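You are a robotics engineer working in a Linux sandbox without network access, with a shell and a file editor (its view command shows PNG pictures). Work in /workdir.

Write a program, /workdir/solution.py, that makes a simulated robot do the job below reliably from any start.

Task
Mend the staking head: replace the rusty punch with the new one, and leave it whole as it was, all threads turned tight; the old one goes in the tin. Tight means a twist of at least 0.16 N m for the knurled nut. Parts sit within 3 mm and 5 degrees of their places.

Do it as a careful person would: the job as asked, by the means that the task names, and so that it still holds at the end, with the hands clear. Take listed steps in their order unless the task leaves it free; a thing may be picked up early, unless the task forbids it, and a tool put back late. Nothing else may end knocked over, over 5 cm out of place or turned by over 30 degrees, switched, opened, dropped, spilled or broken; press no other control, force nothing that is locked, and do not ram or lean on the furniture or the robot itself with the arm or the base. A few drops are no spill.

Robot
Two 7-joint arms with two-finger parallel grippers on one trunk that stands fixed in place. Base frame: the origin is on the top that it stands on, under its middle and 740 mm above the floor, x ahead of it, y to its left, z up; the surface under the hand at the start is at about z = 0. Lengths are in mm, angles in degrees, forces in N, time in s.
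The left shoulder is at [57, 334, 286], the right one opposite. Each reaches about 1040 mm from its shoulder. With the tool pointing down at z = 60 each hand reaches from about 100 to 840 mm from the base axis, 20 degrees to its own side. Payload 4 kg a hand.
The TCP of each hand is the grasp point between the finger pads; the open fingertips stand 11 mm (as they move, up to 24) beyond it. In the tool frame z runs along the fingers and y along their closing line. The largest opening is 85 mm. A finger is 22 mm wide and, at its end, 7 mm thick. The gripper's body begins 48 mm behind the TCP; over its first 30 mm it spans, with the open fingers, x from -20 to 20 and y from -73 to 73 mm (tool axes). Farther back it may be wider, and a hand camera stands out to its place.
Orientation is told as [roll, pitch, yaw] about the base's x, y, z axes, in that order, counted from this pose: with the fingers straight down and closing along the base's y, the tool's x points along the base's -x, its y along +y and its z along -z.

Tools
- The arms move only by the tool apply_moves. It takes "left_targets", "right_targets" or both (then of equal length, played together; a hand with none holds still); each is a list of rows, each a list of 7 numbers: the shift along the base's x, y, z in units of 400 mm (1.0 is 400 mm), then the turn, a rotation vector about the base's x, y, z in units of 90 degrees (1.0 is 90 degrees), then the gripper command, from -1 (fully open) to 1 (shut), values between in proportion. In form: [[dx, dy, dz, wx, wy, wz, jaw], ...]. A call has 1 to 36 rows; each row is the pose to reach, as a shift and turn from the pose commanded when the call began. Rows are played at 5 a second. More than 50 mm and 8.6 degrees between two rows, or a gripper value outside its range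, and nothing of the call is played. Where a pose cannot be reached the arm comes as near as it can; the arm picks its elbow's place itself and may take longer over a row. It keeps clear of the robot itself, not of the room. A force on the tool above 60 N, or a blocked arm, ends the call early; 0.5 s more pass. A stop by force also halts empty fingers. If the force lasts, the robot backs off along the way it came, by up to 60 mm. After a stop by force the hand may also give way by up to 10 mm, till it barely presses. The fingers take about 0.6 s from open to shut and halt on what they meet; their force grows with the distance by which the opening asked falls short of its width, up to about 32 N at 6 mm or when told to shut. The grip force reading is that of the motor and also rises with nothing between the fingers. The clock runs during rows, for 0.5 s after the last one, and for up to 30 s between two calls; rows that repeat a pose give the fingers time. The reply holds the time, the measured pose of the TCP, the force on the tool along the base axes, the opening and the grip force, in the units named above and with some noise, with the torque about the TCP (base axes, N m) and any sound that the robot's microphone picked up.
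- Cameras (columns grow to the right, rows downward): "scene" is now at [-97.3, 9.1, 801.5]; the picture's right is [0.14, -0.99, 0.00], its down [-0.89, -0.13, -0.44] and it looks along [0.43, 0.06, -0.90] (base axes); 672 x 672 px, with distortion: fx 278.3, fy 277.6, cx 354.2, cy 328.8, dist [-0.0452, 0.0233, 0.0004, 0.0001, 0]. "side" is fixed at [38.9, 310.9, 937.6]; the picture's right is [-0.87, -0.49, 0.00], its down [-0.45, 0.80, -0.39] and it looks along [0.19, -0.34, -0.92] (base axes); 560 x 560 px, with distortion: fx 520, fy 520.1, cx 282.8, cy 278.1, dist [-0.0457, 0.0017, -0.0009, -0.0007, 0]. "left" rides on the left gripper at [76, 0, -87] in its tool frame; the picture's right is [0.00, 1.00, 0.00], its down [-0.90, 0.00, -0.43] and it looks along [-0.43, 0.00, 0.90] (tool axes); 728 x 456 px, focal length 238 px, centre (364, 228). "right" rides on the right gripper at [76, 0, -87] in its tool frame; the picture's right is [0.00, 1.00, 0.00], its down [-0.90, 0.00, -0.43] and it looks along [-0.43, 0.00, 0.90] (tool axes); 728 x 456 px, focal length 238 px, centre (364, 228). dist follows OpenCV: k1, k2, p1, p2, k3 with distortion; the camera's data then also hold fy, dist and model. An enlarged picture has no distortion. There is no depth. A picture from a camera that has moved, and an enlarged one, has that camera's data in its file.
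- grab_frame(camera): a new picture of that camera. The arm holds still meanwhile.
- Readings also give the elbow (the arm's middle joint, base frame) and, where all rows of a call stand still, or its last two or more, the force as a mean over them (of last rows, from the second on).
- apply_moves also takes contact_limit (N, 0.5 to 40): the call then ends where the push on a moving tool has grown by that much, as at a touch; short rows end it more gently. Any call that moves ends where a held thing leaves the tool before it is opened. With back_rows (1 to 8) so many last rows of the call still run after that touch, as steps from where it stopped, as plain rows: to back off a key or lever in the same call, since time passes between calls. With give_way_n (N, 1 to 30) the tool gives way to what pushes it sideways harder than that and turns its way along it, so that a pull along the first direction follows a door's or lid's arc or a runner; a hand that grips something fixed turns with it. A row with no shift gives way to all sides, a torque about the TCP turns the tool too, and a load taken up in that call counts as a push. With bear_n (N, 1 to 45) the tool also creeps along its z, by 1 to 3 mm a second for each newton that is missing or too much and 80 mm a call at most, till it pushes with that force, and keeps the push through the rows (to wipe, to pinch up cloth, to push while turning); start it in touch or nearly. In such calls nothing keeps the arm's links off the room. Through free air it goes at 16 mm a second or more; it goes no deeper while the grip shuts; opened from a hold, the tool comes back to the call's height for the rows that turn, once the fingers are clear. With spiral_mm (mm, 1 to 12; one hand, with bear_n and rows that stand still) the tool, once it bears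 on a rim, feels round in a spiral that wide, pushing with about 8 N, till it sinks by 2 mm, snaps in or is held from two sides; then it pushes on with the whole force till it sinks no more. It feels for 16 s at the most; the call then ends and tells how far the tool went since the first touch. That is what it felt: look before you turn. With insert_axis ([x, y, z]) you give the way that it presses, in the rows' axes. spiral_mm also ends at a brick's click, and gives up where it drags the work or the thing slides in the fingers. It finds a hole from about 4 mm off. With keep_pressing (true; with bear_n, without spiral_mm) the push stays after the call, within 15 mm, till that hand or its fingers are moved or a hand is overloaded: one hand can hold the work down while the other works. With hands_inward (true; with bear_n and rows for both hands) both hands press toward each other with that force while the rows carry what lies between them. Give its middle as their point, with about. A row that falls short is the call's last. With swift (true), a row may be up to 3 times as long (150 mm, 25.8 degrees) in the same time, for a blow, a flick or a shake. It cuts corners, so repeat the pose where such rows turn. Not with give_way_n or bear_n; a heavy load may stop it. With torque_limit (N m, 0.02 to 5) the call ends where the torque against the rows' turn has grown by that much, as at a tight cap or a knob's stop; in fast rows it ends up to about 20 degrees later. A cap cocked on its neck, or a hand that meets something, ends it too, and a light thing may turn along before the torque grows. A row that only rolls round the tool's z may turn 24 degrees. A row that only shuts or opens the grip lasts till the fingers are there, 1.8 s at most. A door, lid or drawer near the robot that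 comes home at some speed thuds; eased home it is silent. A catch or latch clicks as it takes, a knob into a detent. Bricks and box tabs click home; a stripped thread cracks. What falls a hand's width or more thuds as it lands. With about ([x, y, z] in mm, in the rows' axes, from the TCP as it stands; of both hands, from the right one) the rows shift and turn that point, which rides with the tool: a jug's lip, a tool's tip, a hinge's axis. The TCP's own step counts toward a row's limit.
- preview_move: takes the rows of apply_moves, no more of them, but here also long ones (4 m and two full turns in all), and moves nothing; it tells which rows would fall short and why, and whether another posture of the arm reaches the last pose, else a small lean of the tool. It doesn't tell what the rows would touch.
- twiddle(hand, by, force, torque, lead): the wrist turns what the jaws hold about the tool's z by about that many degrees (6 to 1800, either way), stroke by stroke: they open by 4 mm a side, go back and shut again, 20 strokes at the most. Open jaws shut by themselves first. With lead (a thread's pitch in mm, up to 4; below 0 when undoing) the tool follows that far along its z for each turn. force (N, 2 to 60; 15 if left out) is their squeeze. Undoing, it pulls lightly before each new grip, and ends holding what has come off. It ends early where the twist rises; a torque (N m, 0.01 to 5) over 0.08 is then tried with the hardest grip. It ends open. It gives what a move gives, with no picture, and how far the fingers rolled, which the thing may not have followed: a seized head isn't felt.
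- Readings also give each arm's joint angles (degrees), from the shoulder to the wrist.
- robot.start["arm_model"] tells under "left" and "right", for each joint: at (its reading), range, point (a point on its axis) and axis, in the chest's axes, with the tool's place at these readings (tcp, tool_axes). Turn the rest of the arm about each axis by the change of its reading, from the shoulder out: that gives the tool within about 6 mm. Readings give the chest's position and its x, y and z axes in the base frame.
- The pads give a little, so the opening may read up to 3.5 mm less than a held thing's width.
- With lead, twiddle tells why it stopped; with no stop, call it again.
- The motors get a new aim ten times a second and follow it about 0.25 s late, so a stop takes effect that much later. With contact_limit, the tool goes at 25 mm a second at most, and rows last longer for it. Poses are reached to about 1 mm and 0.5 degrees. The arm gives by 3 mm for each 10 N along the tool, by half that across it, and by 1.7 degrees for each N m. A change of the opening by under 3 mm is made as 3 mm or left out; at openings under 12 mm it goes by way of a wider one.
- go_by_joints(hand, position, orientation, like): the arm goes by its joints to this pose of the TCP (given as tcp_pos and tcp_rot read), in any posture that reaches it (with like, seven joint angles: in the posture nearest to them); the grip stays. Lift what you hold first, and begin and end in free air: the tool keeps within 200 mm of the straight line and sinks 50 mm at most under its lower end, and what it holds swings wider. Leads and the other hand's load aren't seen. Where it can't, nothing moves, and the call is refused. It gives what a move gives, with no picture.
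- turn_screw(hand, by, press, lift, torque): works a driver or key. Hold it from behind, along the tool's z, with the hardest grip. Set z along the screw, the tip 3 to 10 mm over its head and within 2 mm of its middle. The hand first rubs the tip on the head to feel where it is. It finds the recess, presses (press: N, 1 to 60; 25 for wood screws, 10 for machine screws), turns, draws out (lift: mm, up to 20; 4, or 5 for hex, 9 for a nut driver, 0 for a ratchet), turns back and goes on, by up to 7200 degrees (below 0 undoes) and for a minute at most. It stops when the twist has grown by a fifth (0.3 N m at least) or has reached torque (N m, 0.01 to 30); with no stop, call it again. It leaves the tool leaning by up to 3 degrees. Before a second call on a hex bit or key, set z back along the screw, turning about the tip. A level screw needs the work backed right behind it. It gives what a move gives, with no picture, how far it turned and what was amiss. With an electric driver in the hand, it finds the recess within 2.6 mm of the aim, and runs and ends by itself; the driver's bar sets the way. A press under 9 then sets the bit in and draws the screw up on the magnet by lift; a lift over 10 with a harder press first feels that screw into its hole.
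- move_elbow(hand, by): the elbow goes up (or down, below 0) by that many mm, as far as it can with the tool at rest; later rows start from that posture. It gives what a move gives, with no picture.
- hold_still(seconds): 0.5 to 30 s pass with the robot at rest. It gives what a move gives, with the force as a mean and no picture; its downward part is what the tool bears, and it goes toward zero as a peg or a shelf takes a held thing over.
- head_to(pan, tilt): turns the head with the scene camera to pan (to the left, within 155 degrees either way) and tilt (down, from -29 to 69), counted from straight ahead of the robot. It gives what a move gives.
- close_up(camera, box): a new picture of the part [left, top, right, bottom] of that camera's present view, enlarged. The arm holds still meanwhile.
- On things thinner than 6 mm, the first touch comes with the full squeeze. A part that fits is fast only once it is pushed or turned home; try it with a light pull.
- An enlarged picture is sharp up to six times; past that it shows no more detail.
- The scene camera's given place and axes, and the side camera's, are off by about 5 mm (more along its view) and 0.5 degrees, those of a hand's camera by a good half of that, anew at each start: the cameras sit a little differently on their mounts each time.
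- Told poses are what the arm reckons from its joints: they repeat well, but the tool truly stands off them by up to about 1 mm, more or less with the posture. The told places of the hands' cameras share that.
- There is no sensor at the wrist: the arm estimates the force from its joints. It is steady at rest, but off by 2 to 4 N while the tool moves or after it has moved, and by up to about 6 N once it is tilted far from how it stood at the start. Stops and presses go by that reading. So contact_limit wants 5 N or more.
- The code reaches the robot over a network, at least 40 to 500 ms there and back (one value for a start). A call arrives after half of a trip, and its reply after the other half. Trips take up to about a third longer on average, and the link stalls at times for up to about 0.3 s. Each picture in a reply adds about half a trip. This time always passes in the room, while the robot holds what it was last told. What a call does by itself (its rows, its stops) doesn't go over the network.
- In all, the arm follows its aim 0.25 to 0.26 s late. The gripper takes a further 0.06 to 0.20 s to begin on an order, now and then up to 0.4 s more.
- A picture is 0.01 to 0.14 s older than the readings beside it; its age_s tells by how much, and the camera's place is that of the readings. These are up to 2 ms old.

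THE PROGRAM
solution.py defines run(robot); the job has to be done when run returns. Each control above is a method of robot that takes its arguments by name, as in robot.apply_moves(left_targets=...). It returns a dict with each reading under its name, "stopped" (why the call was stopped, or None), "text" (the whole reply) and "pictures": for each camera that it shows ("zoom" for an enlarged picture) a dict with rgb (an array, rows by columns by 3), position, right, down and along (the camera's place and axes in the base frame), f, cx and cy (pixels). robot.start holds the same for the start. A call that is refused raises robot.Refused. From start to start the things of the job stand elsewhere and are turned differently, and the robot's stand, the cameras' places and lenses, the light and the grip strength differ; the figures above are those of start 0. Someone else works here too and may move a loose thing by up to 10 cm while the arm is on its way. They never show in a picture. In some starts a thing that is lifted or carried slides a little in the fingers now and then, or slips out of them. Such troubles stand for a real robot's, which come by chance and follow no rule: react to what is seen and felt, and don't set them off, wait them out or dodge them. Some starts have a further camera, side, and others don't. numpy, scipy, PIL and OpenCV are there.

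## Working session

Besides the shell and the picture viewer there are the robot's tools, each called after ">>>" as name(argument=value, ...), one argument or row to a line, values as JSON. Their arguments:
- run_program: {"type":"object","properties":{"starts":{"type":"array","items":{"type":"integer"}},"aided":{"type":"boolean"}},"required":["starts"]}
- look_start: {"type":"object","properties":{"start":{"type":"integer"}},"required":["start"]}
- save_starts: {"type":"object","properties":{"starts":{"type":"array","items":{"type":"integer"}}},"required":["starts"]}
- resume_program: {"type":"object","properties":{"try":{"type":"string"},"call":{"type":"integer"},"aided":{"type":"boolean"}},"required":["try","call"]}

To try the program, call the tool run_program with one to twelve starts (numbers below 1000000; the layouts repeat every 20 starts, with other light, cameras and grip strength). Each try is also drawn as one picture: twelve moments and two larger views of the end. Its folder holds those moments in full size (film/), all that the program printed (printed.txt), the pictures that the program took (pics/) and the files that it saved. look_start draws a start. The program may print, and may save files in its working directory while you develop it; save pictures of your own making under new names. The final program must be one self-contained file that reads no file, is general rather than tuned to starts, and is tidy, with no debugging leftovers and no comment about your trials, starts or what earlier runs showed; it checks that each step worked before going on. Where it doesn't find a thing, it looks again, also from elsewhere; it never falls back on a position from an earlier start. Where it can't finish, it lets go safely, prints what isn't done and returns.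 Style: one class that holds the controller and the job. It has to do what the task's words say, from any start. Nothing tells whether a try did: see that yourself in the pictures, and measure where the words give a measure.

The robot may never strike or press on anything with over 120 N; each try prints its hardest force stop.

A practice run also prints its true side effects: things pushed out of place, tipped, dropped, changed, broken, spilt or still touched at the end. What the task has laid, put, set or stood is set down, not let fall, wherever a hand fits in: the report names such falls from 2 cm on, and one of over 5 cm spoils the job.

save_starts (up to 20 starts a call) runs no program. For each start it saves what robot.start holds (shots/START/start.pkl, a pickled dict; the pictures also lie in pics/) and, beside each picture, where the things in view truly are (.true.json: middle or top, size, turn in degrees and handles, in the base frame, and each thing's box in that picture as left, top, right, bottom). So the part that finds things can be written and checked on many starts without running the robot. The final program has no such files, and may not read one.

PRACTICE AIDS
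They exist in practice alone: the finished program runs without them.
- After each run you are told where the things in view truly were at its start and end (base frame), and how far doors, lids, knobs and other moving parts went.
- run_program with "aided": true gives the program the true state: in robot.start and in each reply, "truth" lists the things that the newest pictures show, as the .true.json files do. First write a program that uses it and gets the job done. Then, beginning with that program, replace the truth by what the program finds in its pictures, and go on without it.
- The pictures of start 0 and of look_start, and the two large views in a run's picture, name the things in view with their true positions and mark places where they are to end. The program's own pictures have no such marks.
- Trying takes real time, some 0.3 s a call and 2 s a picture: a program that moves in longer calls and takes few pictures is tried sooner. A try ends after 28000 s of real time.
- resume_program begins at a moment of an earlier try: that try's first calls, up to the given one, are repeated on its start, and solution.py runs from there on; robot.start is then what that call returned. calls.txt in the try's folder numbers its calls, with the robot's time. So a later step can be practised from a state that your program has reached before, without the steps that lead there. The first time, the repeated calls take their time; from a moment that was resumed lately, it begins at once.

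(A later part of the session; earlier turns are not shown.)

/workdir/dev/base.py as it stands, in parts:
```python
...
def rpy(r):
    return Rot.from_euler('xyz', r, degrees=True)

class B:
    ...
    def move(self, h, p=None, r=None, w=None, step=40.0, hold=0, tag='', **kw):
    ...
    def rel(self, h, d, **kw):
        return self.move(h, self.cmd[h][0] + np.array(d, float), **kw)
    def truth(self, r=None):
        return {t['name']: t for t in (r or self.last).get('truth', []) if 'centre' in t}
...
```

>>> resume_program(
  try="runs/010_start4",
  call=55,
  aided=true,
)

```text
start 4: the program ran to its end; ended at 271 s after 58 calls; force stops 0; side effects: punch nut is still touched; picture: runs/012_start4/film.png
truly, at the start (base frame, mm): staking head middle [136.0, -117.0, 52.0], turned -121.0 degrees; new punch middle [200.0, -270.0, 30.0], turned -97.0 degrees; guard cap middle [136.0, -117.0, 108.0], turned -121.0 degrees; tin top [192.0, 125.0, 4.0], turned -99.0 degrees; staking head leaflet middle [518.0, -107.0, 133.0], turned -95.0 degrees; black air hose middle [493.0, -445.0, 4.0]; black hose plug middle [471.0, -557.0, 7.0], turned 0.0 degrees; black hose plug middle [515.0, -557.0, 7.0], turned 0.0 degrees; black hose plug middle [557.0, -557.0, 7.0], turned 0.0 degrees; punch block middle [192.0, -269.0, 8.0], turned -97.0 degrees; tin middle [192.0, 125.0, 13.0], turned -99.0 degrees
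truly, at the end (base frame, mm): staking head middle [136.0, -117.0, 52.0], turned -121.0 degrees; new punch middle [200.0, -270.0, 30.0], turned -97.0 degrees; knurled nut middle [136.0, -116.0, 130.0], turned -23.0 degrees; guard cap middle [220.0, -19.0, 42.0], turned -106.0 degrees; tin top [192.0, 125.0, 4.0], turned -99.0 degrees; punch block middle [192.0, -269.0, 8.0], turned -97.0 degrees; tin middle [192.0, 125.0, 13.0], turned -99.0 degrees; staking head leaflet middle [518.0, -107.0, 133.0], turned -95.0 degrees; black hose plug middle [471.0, -557.0, 7.0], turned 0.0 degrees; black air hose middle [493.0, -445.0, 4.0]; black hose plug middle [515.0, -557.0, 7.0], turned 0.0 degrees; black hose plug middle [557.0, -557.0, 7.0], turned 0.0 degrees
grip [136.5, -117.7, 123.3] 104.9 Fz 0.4 Tz 0.05 w 29.9   [(52.0, -121.0), (115.0, -121.0)]
pull [136.5, -117.7, 123.3] 104.9 Fz -2.6 Tz 0.05 w 29.9   [(52.0, -121.0), (115.0, -121.0)]
pull [136.5, -117.7, 123.3] 104.9 Fz -8.7 Tz 0.05 w 29.9   [(52.0, -121.0), (115.0, -121.0)]
pull [136.5, -117.7, 123.3] 104.9 Fz -12.0 Tz 0.06 w 29.9   [(52.0, -121.0), (115.0, -121.0)]
pull [136.4, -117.4, 123.3] 104.9 Fz -16.5 Tz 0.0 w 29.9   [(52.0, -121.0), (115.0, -121.0)]
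back [136.3, -117.4, 123.3] 104.9 Fz 0.7 Tz 0.03 w 29.9   [(52.0, -121.0), (115.0, -121.0)]
undo [136.3, -117.4, 123.3] 105.0 Fz 0.7 Tz -0.2 w 29.9   [(52.0, -121.0), (115.0, -121.0)]
undo [136.3, -117.4, 123.3] 105.8 Fz 0.7 Tz -0.29 w 29.9   [(52.0, -121.0), (115.0, -120.0)]
undo [136.3, -117.4, 123.3] 106.7 Fz 0.7 Tz -0.3 w 29.9   [(52.0, -121.0), (115.0, -119.0)]
undo [136.3, -117.4, 123.3] 107.2 Fz 0.4 Tz -0.28 w 29.9   [(52.0, -121.0), (115.0, -119.0)]
undo [136.4, -117.4, 123.3] 110.4 Fz 1.4 Tz -0.29 w 29.9   [(52.0, -121.0), (115.0, -115.0)]
undo [136.4, -117.4, 123.3] 113.3 Fz 2.6 Tz -0.19 w 29.9   [(52.0, -121.0), (115.0, -113.0)]
tighten [136.2, -117.5, 123.3] 88.7 Fz 0.7 Tz -0.01 w 45.5 e to the torque asked for 15.0 [(52.0, -121.0), (115.0, -121.0)]
grip [136.2, -117.5, 123.3] 88.7 Fz 0.9 Tz 0.0 w 28.8   [(52.0, -121.0), (115.0, -121.0)]
undo [136.2, -117.5, 123.3] 88.8 Fz 1.0 Tz -0.24 w 28.8   [(52.0, -121.0), (115.0, -121.0)]
undo [136.2, -117.6, 123.4] 89.7 Fz 1.2 Tz -0.32 w 28.8   [(52.0, -121.0), (115.0, -120.0)]
undo [136.2, -117.6, 123.4] 90.2 Fz 1.4 Tz -0.33 w 28.8   [(52.0, -121.0), (115.0, -120.0)]
undo [136.2, -117.6, 123.4] 91.1 Fz 0.2 Tz -0.13 w 28.8   [(52.0, -121.0), (115.0, -119.0)]
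undo [136.2, -117.6, 123.4] 94.0 Fz 1.8 Tz -0.14 w 28.8   [(52.0, -121.0), (115.0, -116.0)]
undo [136.3, -117.6, 123.4] 97.1 Fz 2.4 Tz -0.08 w 28.8   [(52.0, -121.0), (115.0, -113.0)]
tw [136.3, -117.0, 125.0] -82.6 Fz 0.2 Tz 0.2 w 44.4  -360.0 [(52.0, -121.0), (117.0, -113.0)]
tw [136.1, -117.2, 127.4] -82.4 Fz 1.9 Tz 0.05 w 44.4  -360.0 [(52.0, -121.0), (118.0, -113.0)]
tw [136.4, -117.1, 129.3] -82.6 Fz 2.0 Tz 0.0 w 44.4  -360.0 [(52.0, -121.0), (120.0, -113.0)]
mypull [136.3, -117.1, 129.3] -82.6 Fz 0.7 Tz 0.2 w 28.8 far along as the tool got  [(52.0, -121.0), (120.0, -113.0)]
tw [136.3, -116.9, 129.8] -112.6 Fz -0.5 Tz 0.02 w 44.9  -90.0 [(52.0, -121.0), (120.0, -23.0)]
mypull [136.0, -116.2, 140.2] -112.6 Fz -1.0 Tz -0.08 w 29.2   [(52.0, -121.0), (130.0, -23.0)]
```

```bash
cd /workdir/dev; cat > e8.py <<'E'
def run(robot):
    b=B(robot); h='left'; b.show=lambda *a:None
    def st(tag):
        r=b.last
        t=b.truth(robot.grab_frame(camera='left'))
        print(tag,r[h+'_tcp_pos'],r[h+'_tcp_rot'][2],'F',r[h+'_contact_force'],'Tz',r[h+'_ft_torque'][2],'w',r[h+'_grip_width'],(r['stopped'] or '')[-25:],r.get('fingers rolled',''),[(v['centre'][2],v['yaw']) for k,v in t.items() if k in('knurled nut','staking head')])
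    def turn(d):
        b.move(h,r=rpy([0,0,d])*b.cmd[h][1],hold=2)
    b.move(h,[136.3,-117.2,127]); b.move(h,w=0,hold=3); st('grip')
    for k in range(4):
        turn(1 if k<2 else 4); st('undo')
    for k in range(3):
        turn(-4); st('do')
    for k in range(4):
        b.rel(h,[0,0,2],hold=3); st('pull')
E
cat base.py e8.py > ../solution.py; cd ../runs/010_start4; sed -n 71,110p dev.log | grep twiddle | cut -c1-90,150-260
```

```text
77 t603 l twiddle [136.0, -115.2, 138.1, -116.0, 0.3] w 44.9 F [0.3, -0.7, 0.1] J7 -135.0  twist at the wrist rose to the torque asked for ['fingers rolled: -649.0']
85 t654 l twiddle [135.0, -116.3, 130.7, -105.4, 0.1] w 45.3 F [2.0, -0.1, 0.8] J7 -141.1  twist at the wrist rose to the torque asked for ['fingers rolled: -319.0']
93 t707 l twiddle [135.4, -115.9, 130.0, -105.1, 0.1] w 45.3 F [0.2, 0.9, 1.4] J7 -139.3 {twist at the wrist rose to the torque asked for ['fingers rolled: -319.0']
```

>>> resume_program(
  try="runs/010_start4",
  call=66,
  aided=true,
)

```text
start 4: the program ran to its end; ended at 359 s after 25 calls; force stops 0; side effects: punch nut is still touched; picture: runs/013_start4/film.png
truly, at the start (base frame, mm): staking head middle [136.0, -117.0, 52.0], turned -121.0 degrees; new punch middle [200.0, -270.0, 30.0], turned -97.0 degrees; guard cap middle [136.0, -117.0, 108.0], turned -121.0 degrees; tin top [192.0, 125.0, 4.0], turned -99.0 degrees; staking head leaflet middle [518.0, -107.0, 133.0], turned -95.0 degrees; black air hose middle [493.0, -445.0, 4.0]; black hose plug middle [471.0, -557.0, 7.0], turned 0.0 degrees; black hose plug middle [515.0, -557.0, 7.0], turned 0.0 degrees; black hose plug middle [557.0, -557.0, 7.0], turned 0.0 degrees; punch block middle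 [192.0, -269.0, 8.0], turned -97.0 degrees; tin middle [192.0, 125.0, 13.0], turned -99.0 degrees
truly, at the end (base frame, mm): staking head middle [136.0, -116.0, 53.0], turned -116.0 degrees; new punch middle [200.0, -270.0, 30.0], turned -97.0 degrees; knurled nut middle [136.0, -116.0, 120.0], turned 41.0 degrees; guard cap middle [220.0, -19.0, 42.0], turned -106.0 degrees; rusty punch middle [136.0, -116.0, 119.0], turned -116.0 degrees; tin top [192.0, 125.0, 4.0], turned -99.0 degrees; punch block middle [192.0, -269.0, 8.0], turned -97.0 degrees; tin middle [192.0, 125.0, 13.0], turned -99.0 degrees; staking head leaflet middle [518.0, -107.0, 133.0], turned -95.0 degrees; black hose plug middle [471.0, -557.0, 7.0], turned 0.0 degrees; black air hose middle [493.0, -445.0, 4.0]; black hose plug middle [515.0, -557.0, 7.0], turned 0.0 degrees; black hose plug middle [557.0, -557.0, 7.0], turned 0.0 degrees
grip [135.8, -116.9, 127.0] 105.0 F [0.9, 0.1, 3.4] Tz 0.09 w 29.2   [(52.0, -116.0), (120.0, 48.0)]
undo [135.8, -116.9, 127.0] 105.9 F [2.1, 1.2, 2.5] Tz -0.07 w 29.2   [(52.0, -116.0), (120.0, 49.0)]
undo [135.8, -116.9, 127.0] 106.9 F [1.7, 0.0, 3.6] Tz 0.06 w 29.2   [(52.0, -116.0), (120.0, 50.0)]
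undo [135.9, -116.9, 127.0] 110.8 F [1.7, 1.5, 1.7] Tz -0.02 w 29.2   [(52.0, -116.0), (120.0, 52.0)]
undo [135.9, -116.8, 127.0] 114.3 F [-0.8, -0.2, 1.5] Tz -0.38 w 29.2   [(52.0, -116.0), (120.0, 52.0)]
do [135.9, -116.9, 127.0] 111.1 F [0.8, 0.2, 1.4] Tz 0.29 w 29.2   [(52.0, -116.0), (120.0, 49.0)]
do [135.9, -116.9, 127.0] 107.2 F [2.2, -0.3, 1.9] Tz 0.1 w 29.2   [(52.0, -116.0), (120.0, 45.0)]
do [135.9, -116.9, 127.0] 103.2 F [2.4, 0.5, 2.3] Tz 0.08 w 29.2   [(52.0, -116.0), (120.0, 41.0)]
pull [135.9, -116.9, 127.0] 103.2 F [2.1, -0.6, -3.9] Tz 0.06 w 29.2   [(52.0, -116.0), (120.0, 41.0)]
pull [135.9, -116.8, 127.0] 103.1 F [2.3, -0.9, -10.5] Tz 0.04 w 29.2   [(52.0, -116.0), (120.0, 41.0)]
pull [135.8, -116.3, 126.9] 103.1 F [1.5, 0.8, -14.9] Tz 0.05 w 29.2   [(52.0, -116.0), (120.0, 41.0)]
pull [136.5, -116.7, 127.6] 103.1 F [1.4, 0.8, -18.9] Tz 0.08 w 29.2   [(53.0, -116.0), (120.0, 41.0)]
```

```bash
cd /workdir/dev; cat > e8.py <<'E'
def run(robot):
    b=B(robot); h='left'; b.show=lambda *a:None
    def st(tag):
        r=b.last
        t=b.truth(robot.grab_frame(camera='left'))
        print(tag,r[h+'_tcp_pos'][2],r[h+'_tcp_rot'][2],'Fz',r[h+'_contact_force'][2],'Tz',r[h+'_ft_torque'][2],(r['stopped'] or '')[-25:],r.get('fingers rolled',''),r.get('heard',''),[(v['centre'][2],v['yaw']) for k,v in t.items() if k in('knurled nut','staking head')])
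    def turn(d,**k):
        b.move(h,r=rpy([0,0,d])*b.cmd[h][1],hold=2,**k)
    b.move(h,[136.3,-117.2,127]); b.move(h,w=0,hold=3); st('grip')
    b.rel(h,[0,0,2.5],hold=3); st('pull')
    for k in range(4):
        turn(2.5); st('undo')
    b.rel(h,[0,0,1.5],hold=3); st('pull')
    b.rel(h,[0,0,-4],hold=3); st('back')
    turn(-100); st('do')
    for k in range(6):
        turn(80 if k==0 else 6); st('undo')
    b.rel(h,[0,0,3],hold=3); st('pull')
E
cat base.py e8.py > ../solution.py
```

```text
(no output)
```

>>> resume_program(
  try="runs/010_start4",
  call=66,
  aided=true,
)

```text
start 4: the program ran to its end; ended at 369 s after 33 calls; force stops 0; side effects: punch nut is still touched; picture: runs/014_start4/film.png
truly, at the start (base frame, mm): staking head middle [136.0, -117.0, 52.0], turned -121.0 degrees; new punch middle [200.0, -270.0, 30.0], turned -97.0 degrees; guard cap middle [136.0, -117.0, 108.0], turned -121.0 degrees; tin top [192.0, 125.0, 4.0], turned -99.0 degrees; staking head leaflet middle [518.0, -107.0, 133.0], turned -95.0 degrees; black air hose middle [493.0, -445.0, 4.0]; black hose plug middle [471.0, -557.0, 7.0], turned 0.0 degrees; black hose plug middle [515.0, -557.0, 7.0], turned 0.0 degrees; black hose plug middle [557.0, -557.0, 7.0], turned 0.0 degrees; punch block middle [192.0, -269.0, 8.0], turned -97.0 degrees; tin middle [192.0, 125.0, 13.0], turned -99.0 degrees
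truly, at the end (base frame, mm): staking head middle [136.0, -117.0, 52.0], turned -116.0 degrees; new punch middle [200.0, -270.0, 30.0], turned -97.0 degrees; knurled nut middle [136.0, -117.0, 122.0], turned 67.0 degrees; guard cap middle [220.0, -19.0, 42.0], turned -106.0 degrees; rusty punch middle [136.0, -116.0, 118.0], turned -116.0 degrees; tin top [192.0, 125.0, 4.0], turned -99.0 degrees; punch block middle [192.0, -269.0, 8.0], turned -97.0 degrees; tin middle [192.0, 125.0, 13.0], turned -99.0 degrees; staking head leaflet middle [518.0, -107.0, 133.0], turned -95.0 degrees; black hose plug middle [471.0, -557.0, 7.0], turned 0.0 degrees; black air hose middle [493.0, -445.0, 4.0]; black hose plug middle [515.0, -557.0, 7.0], turned 0.0 degrees; black hose plug middle [557.0, -557.0, 7.0], turned 0.0 degrees
grip 127.0 105.0 Fz 3.4 Tz 0.09    [(52.0, -116.0), (120.0, 48.0)]
pull 129.5 105.0 Fz -0.4 Tz -0.09    [(52.0, -116.0), (122.0, 48.0)]
undo 129.0 107.5 Fz 0.0 Tz 0.01    [(52.0, -116.0), (122.0, 51.0)]
undo 129.1 110.2 Fz -0.5 Tz 0.2    [(52.0, -116.0), (122.0, 54.0)]
undo 129.1 112.6 Fz 0.1 Tz 0.09    [(52.0, -116.0), (122.0, 56.0)]
undo 129.3 114.9 Fz -0.5 Tz 0.1    [(52.0, -116.0), (122.0, 58.0)]
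pull 130.8 114.9 Fz -1.9 Tz 0.1    [(52.0, -116.0), (124.0, 58.0)]
back 126.9 114.9 Fz 0.9 Tz 0.16    [(52.0, -116.0), (120.0, 58.0)]
do 126.8 14.9 Fz 1.6 Tz 0.08    [(52.0, -116.0), (120.0, -42.0)]
undo 127.0 95.1 Fz 0.7 Tz -0.1    [(52.0, -116.0), (120.0, 37.0)]
undo 127.0 101.0 Fz 0.0 Tz 0.23    [(52.0, -116.0), (120.0, 43.0)]
undo 127.0 106.9 Fz 0.9 Tz 0.03    [(52.0, -116.0), (120.0, 49.0)]
undo 127.0 112.8 Fz 1.0 Tz 0.09    [(52.0, -116.0), (120.0, 55.0)]
undo 127.0 119.2 Fz 1.6 Tz 0.1    [(52.0, -116.0), (120.0, 61.0)]
undo 127.0 125.1 Fz 1.9 Tz -0.05    [(52.0, -116.0), (120.0, 67.0)]
pull 129.5 125.1 Fz 0.9 Tz -0.06    [(52.0, -116.0), (122.0, 67.0)]
```

```bash
cd /workdir; ls; ls dev runs; wc -l dev/core.py; sed -n 1,330p dev/core.py
```

```text
dev
pics
runs
shots
solution.py
start0
dev:
base.py
core.py
ds.py
e1.py
e2.py
e3.py
e4.py
e5.py
e6.py
e7.py
e8.py
ed.py
harness.py
mk.sh
mont.py
t1.py
t2.py
t3.py
t4.py
t5.py
t6.py
t7.py
t8.py
t9.py
vis.py

runs:
002_start0
003_start0
004_start0
005_start0
006_start0
007_start1
007_start2
007_start4
008_start2
009_start2
010_start4
011_start4
012_start4
013_start4
014_start4
1268 dev/core.py
"""Mend the staking head: swap its rusty punch for the new one and put it together again.

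The head camera gives the layout of the bench. The hand cameras place each part by fitting the
edges of its profile to an enlarged picture. Lengths are in mm, angles in degrees, forces in N.

A pose is (middle of a part's base, 3 x 3 axes whose z runs up the part).
A stance is [x, y, z, yaw, pitch] of a tool; a pitch above 0 raises its camera.
"""
from types import SimpleNamespace as Record

import cv2
import numpy as np
from scipy.spatial.transform import Rotation

UP = np.array([0.0, 0.0, 1.0])
LEVEL = np.eye(3)

# The hand, in its tool frame.
TOOL_DOWN = np.diag([-1.0, 1.0, -1.0])
WIDE_OPEN = 85.0
WRIST = 310.0
PAD = Record(half=10.95, length=37.45, rubber=1.62, thick=6.7, corner=4.9)
CAMERA_AT = np.array([76.4, 0.0, -86.9])
CAMERA_AXES = np.array([[0, 1, 0], [-0.9026, 0, -0.4305], [-0.4305, 0, 0.9026]])
PITCH_RANGE = (-36, 66)
CLEAR_HEIGHT = 165.0

# Profiles of the round things: (height, radius, whether that ring shows as an edge).
SHAPES = {name: Record(outer=np.array(outer, float), bore=np.array(bore, float)) for name, outer, bore in (
    ('cap', [(0, 22.55, 1), (82, 22.55, 1), (84, 20.5, 1)], [(0, 20, 1), (80, 20, 0)]),
    ('nut', [(0, 14.4, 1), (8, 14.5, 0), (8, 15, 0), (33, 15, 0), (33, 14.5, 0), (35, 14.5, 1), (36, 13.5, 1)],
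     [(0, 10, 1), (33, 10, 0), (33, 3.85, 0), (36, 3.85, 1)]),
    ('collar', [(0, 7.2, 1), (0.7, 7.9, 1), (10.3, 7.9, 1), (11, 7.2, 1)],
     [(0, 3.5, 1), (1, 2.85, 1), (10, 2.85, 1), (11, 3.5, 1)]),
    ('punch', [(0, 4.7, 1), (0.4, 5, 1), (24, 5, 1), (24, 2.45, 1), (37, 2.5, 1), (39.5, 1.1, 0), (47, 1.1, 1),
               (48, 0.4, 0)], [(0, 0, 0)]),
    ('holder', [(66, 18.85, 1), (73, 18.85, 1), (75, 17.4, 1), (75, 6, 0), (82, 6, 0), (82, 9.75, 1),
                (102.8, 9.75, 1), (104, 8.75, 1)], [(94, 5.2, 0), (102.5, 5.2, 1), (104, 6.1, 1)]))}

# seat: height of the base on the head; rest: the same before it is screwed down; push: force that seats it;
# grip, side_grip: how far the pads stay from the base of the standing and of the lying part.
CAP, NUT, COLLAR, OLD, NEW = 'guard cap', 'knurled nut', 'brass collar', 'rusty punch', 'new punch'
PARTS = {
    CAP: Record(shape='cap', length=84, radius=22.5, seat=66, rest=66, push=20, grip=42, side_grip=30,
                opening=70, colour='yellow'),
    NUT: Record(shape='nut', length=36, radius=15, seat=97, rest=102, push=7, grip=2, side_grip=3,
                opening=50, colour='dark'),
    COLLAR: Record(shape='collar', length=11, radius=7.9, seat=118, rest=118, push=7, grip=1.6, side_grip=-2,
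                   opening=32, colour='brass'),
    OLD: Record(shape='punch', length=48, radius=5, seat=94, rest=94, push=8, grip=13, side_grip=5,
                opening=28, colour='orange'),
    NEW: Record(shape='punch', length=48, radius=5, seat=94, rest=94, push=8, grip=13, side_grip=5,
                opening=28, colour='grey')}
PLATE_TOP, BODY_TOP, HOLDER_TOP = 10.0, 66.0, 104.0
BLOCK_TOP, BLOCK_FLOOR, TIN_TOP, TIN_FLOOR = 16.0, 6.0, 25.0, 4.0
THREAD_LEAD, NUT_TORQUE = 1.5, 0.3

# Ranges of hue, saturation and brightness; the brightness is relative to that of the bench.
COLOURS = {'bench': ((58, 45, 0.3), (96, 255, 9)), 'yellow': ((18, 115, 0.4), (31, 255, 9)),
           'brass': ((14, 90, 0.25), (36, 255, 9)), 'orange': ((3, 95, 0.3), (15, 255, 9)),
           'white': ((0, 0, 1.25), (180, 75, 9)), 'grey': ((0, 0, 0.6), (180, 60, 9)),
           'dark': ((0, 0, 0), (180, 255, 0.55)), 'slate': ((97, 0, 0.2), (140, 130, 1.1))}

# The map of the bench: the x and y of each cell.
CELL = 2.0
MAP = np.stack(np.meshgrid(np.arange(-120, 600, CELL), np.arange(-520, 520, CELL), indexing='ij'), -1)

EDGE_BINS = 12
FIT_OK = 0.5
ATTEMPTS = 5


class Mender:
    """The controller and the job. A step that fails raises RuntimeError and is begun anew."""

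    def __init__(self, robot):
        self.robot = robot
        self.readings = robot.start
        chest = np.array(robot.start['chest position'], float)
        self.shoulders = {hand: chest + [*robot.start['arm_model'][hand]['point'][0][:2], 0]
                          for hand in ('left', 'right')}
        self.hand = 'right'
        self.parked = set()
        self.openings = dict.fromkeys(self.shoulders, WIDE_OPEN)
        self.mounts = {}
        self.held = None
        self.stack = [OLD, COLLAR, NUT, CAP]
        self.places = {}
        self.head = self.head_yaw = self.tin = self.block = None
        self.first_view = self.free = self.leaflet = None
        self.scene_error = np.zeros(2)

    # ------------------------------------------------------------------ the job

    def run(self):
        steps = [('find the head, the tin and the new punch', self.find_layout, ())]
        steps += [(f'take off the {part}', self.take_off, (part,)) for part in (CAP, NUT, COLLAR)]
        steps += [(f'put the {OLD} in the tin', self.scrap, ())]
        steps += [(f'fit the {part}', self.put_on, (part,)) for part in (NEW, COLLAR, NUT, CAP)]
        steps += [('take the hands away', self.park_both, ())]
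        for index, (title, step, arguments) in enumerate(steps):
            if not self.attempt(title, step, arguments):
                print('Not done:', '; '.join(entry[0] for entry in steps[index:]))
                self.attempt('take the hands away', self.park_both, ())
                return
        print('The staking head is mended.')

    def attempt(self, title, step, arguments):
        for _ in range(ATTEMPTS):
            try:
                step(*arguments)
                return True
            except RuntimeError as trouble:
                print(f'Trying to {title}: {trouble}.')
                self.let_go()
        return False

    def let_go(self):
        """Leave the hand empty and above everything."""
        try:
            if self.held:
                self.set_down(self.held.part)
        except RuntimeError as trouble:
            print(f'Setting down: {trouble}.')
        try:
            if self.held:
                self.lower(self.stance() * [1, 1, 0, 1, 1], 6)
                self.release()
            self.rise()
        except RuntimeError as trouble:
            print(f'Letting go: {trouble}.')
            self.held = None

    def take_off(self, part):
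        self.pick(part)
        self.set_down(part)

    def scrap(self):
        if self.in_tin(self.locate(OLD)):
            return
        self.pick(OLD)
        for _ in range(4):
            aim = self.tin.at
            stances = self.stances_over(aim, TIN_FLOOR, self.resting_pitch(self.held.pose)[0])
            hover = self.go_best([(self.rate(self.hand, stance, OLD), stance) for stance in stances], 60)
            self.find_tin_from_hand()
            if np.linalg.norm(self.tin.at - aim) < 15:
                break
        else:
            raise RuntimeError('the tin does not stay under the hand')
        self.stand_on(OLD, self.tin.at, TIN_FLOOR, hover[3])
        self.find_tin_from_hand()
        if not self.in_tin(self.locate(OLD)):
            raise RuntimeError('the punch is not in the tin')

    def put_on(self, part):
        for _ in range(5):
            self.pick(part)
            pitch, turns = self.resting_pitch(self.held.pose)
            if turns == 0 and -15 < pitch < 40:
                break
            self.set_down(part)
        else:
            raise RuntimeError('it cannot be gripped upright')
        self.insert(part)
        if part == NUT:
            self.tighten()
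        self.move([self.raised(self.stance(), self.stack_top() + 55 - self.lowest(self.stance()))])
        pose = self.see_on_head(part)
        if pose is None or abs(pose[0][2] - self.head[2] - PARTS[part].seat) > 2:
            self.forget(part)
            raise RuntimeError('it does not sit in its place')

    # ------------------------------------------------------------------ handling parts

    def pick(self, part):
        """Grip a part wherever it is and lift it clear."""
        spec = PARTS[part]
        for _ in range(5):
            pose = self.locate(part)
            hover = self.reach_for(part, pose)
            seen = self.see_on_head(part, 16) if part in self.stack else self.see_loose(part, pose, 22)
            if seen is None:
                self.forget(part)
                continue
            self.places[part] = seen
            grip = self.grip_stance(part, seen, self.yaw_across(seen, hover[3]), hover[4])
            if self.clearance(grip, part, spec.opening) < 1:
                continue
            self.move([np.r_[grip[:2], hover[2], grip[3:]]])
            arrived = self.lower(grip, 8)
            seen = seen if part in self.stack else self.see_loose(part, seen, 4)
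            if arrived and seen is not None:
                break
            self.rise()
            if seen is None:
                self.forget(part)
        else:
            raise RuntimeError(f'the fingers do not get round the {part}')
        origin, axes = self.tool()
        at = (seen[0] - origin) @ axes * [1, 0, 1]
        grasp = Record(part=part, pose=(at, self.axes_along(seen[1][:, 2] @ axes * [1, 0, 1])))
        on_head = part in self.stack
        if on_head and part == NUT:
            self.unscrew()
        else:
            self.fingers(0)
        if abs(self.width() - 2 * spec.radius + 0.5) > 2.5:
            raise RuntimeError(f'the fingers closed to {self.width():.1f} mm, not on the {part}')
        self.forget(part)
        self.held = grasp
        now = self.stance()
        lift = max(self.stack_top() + 8 - self.lowest(now), 15) if on_head else 15
        if self.move([self.raised(now, lift)], step=4, contact_limit=25):
            self.release()
            raise RuntimeError(f'the {part} does not come free')

    def reach_for(self, part, pose):
        """Bring the better hand over the best grip on a part."""
        spec, axis = PARTS[part], pose[1][:, 2]
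        if abs(axis[2]) > 0.7:
            yaws = range(0, 360, 15)
            pitches = (0, 20, 32) if axis[2] > 0 else (0, 60, -30)
        else:
            yaws = np.degrees(np.arctan2(axis[1], axis[0])) + np.array([0, 180])
            pitches = (0, 20, 60, -30)
        options = {hand: [] for hand in self.shoulders}
        for yaw in yaws:
            for pitch in (0,) if part == NUT and part in self.stack else pitches:
                stance = self.grip_stance(part, pose, yaw, pitch)
                in_tool = (None, self.frame(stance).T @ pose[1])
                regrips = 0 if part == OLD else self.resting_pitch(in_tool)[1]
                for hand, entries in options.items():
                    onward = self.tin.at if part == OLD else self.head[:2]
                    cost = self.rate(hand, stance, part, spec.opening) + 200 * regrips
                    entries.append((cost + self.strain(hand, np.r_[onward, 60, 0, 0]) / 2, stance))
        top = self.prism_of(part, pose).top
        return self.go_with_best_hand(options, top + 50 - self.lowest(stance), spec.opening)

    def set_down(self, part):
        """Put the held part on a free spot, as near to upright as the grip allows."""
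        pitch, turns = self.resting_pitch(self.held.pose)
        options = []
        for price, spot in self.spots():
            for stance in self.stances_over(spot, 0, pitch):
                cost = price + self.rate(self.hand, stance, part, PARTS[part].opening)
                if turns == 1:
                    cost += self.cost_to_stand_up(part, self.held_pose(stance))
                options.append((cost, stance))
        hover = self.go_best(options, 25)
        self.stand_on(part, self.middle(part, self.held_pose(hover))[:2], 0, hover[3])

    def cost_to_stand_up(self, part, pose):
        yaw = np.degrees(np.arctan2(pose[1][1, 2], pose[1][0, 2]))
        return min(self.rate(hand, self.grip_stance(part, pose, yaw + turn, pitch), part, PARTS[part].opening)
                   for hand in self.shoulders for turn, pitch in ((0, 60), (180, -30)))

    def stand_on(self, part, spot, ground, yaw):
        """Lower the held part till it touches, let it go and see how it stays."""
        self.check_hold()
        goal = self.stances_over(spot, ground, self.resting_pitch(self.held.pose)[0], [yaw])[0]
        self.move([self.raised(goal, 20)])
        self.lower(self.raised(goal, -8), 6, slack=13)
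        if self.stance()[2] > goal[2] + 6:
            self.rise()
            self.free[np.linalg.norm(MAP - spot, axis=2) < 40] = 0
            raise RuntimeError(f'something is under the {part}')
        pose = self.settled(part, self.held_pose(self.stance()), ground)
        self.release()
        self.move([self.raised(self.stance(), self.prism_of(part, pose).top + 50 - self.lowest(self.stance()))])
        self.places[part] = self.see_loose(part, pose, 8)

    def insert(self, part):
        """Line the held part up with the head, push it home and let it go."""
        spec = PARTS[part]
        for attempt in range(3):
            pitch = self.resting_pitch(self.held.pose)[0]
            options = [(self.rate(self.hand, stance, part, spec.opening, on_head=True), stance)
                       for stance in self.stances_over(self.head[:2], spec.rest, pitch)]
            aim = self.go_best(options, self.stack_top() + 22 - spec.rest, back=32)
            self.check_hold()
            if not self.find_axis(self.view_of_head(), 8):
                raise RuntimeError('the head is not seen from the hand')
            pitch, turns = self.resting_pitch(self.held.pose)
            if turns:
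                raise RuntimeError(f'the {part} has turned in the fingers')
            home = self.stances_over(self.head[:2], self.head[2] + spec.rest, pitch, [aim[3]])[0]
            above = self.raised(home, self.stack_top() + 6 - spec.rest)
            self.move([np.r_[home[:2], aim[2], home[3:]], above], step=10)
            if self.check_hold():
                continue
            self.lower(self.raised(home, -8), spec.push, slack=10.5)
            if self.stance()[2] > home[2] + 2.5 and attempt:
                self.stay(bear_n=spec.push, spiral_mm=4, insert_axis=[0, 0, -1])
            if self.stance()[2] < home[2] + 2.5:
                self.release()
                self.stack.append(part)
                self.places[part] = (self.head + UP * spec.seat, LEVEL)
                return
            self.move([np.r_[self.stance()[:2], aim[2], home[3:]]], step=4)
        raise RuntimeError(f'the {part} does not go in')

    def unscrew(self):
        for _ in range(4):
            reply = self.call('twiddle', hand=self.hand, by=-1800, force=30, torque=0.6, lead=-THREAD_LEAD)
            if self.width() < 2 * PARTS[NUT].radius + 2:
                self.openings[self.hand] = 0
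                return
            self.openings[self.hand] = PARTS[NUT].opening
            if reply['stopped']:
                break
        raise RuntimeError('the nut does not come off')

    def tighten(self):
        spec = PARTS[NUT]
        self.move([self.grip_stance(NUT, (self.head + UP * spec.rest, LEVEL), self.stance()[3], 0)], step=5)
        for _ in range(4):
            reply = self.call('twiddle', hand=self.hand, by=1800, force=20, torque=NUT_TORQUE, lead=THREAD_LEAD)
            if reply['stopped']:
                break
        self.fingers(spec.opening)
        if 'rose to the torque' not in (reply['stopped'] or ''):
            raise RuntimeError(f'the nut is not tight ({reply["stopped"] or "it keeps turning"})')

    def release(self):
        part, self.held = self.held.part, None
        self.fingers(PARTS[part].opening)

    def forget(self, part):
        """A part is no longer where it was known to be."""
```

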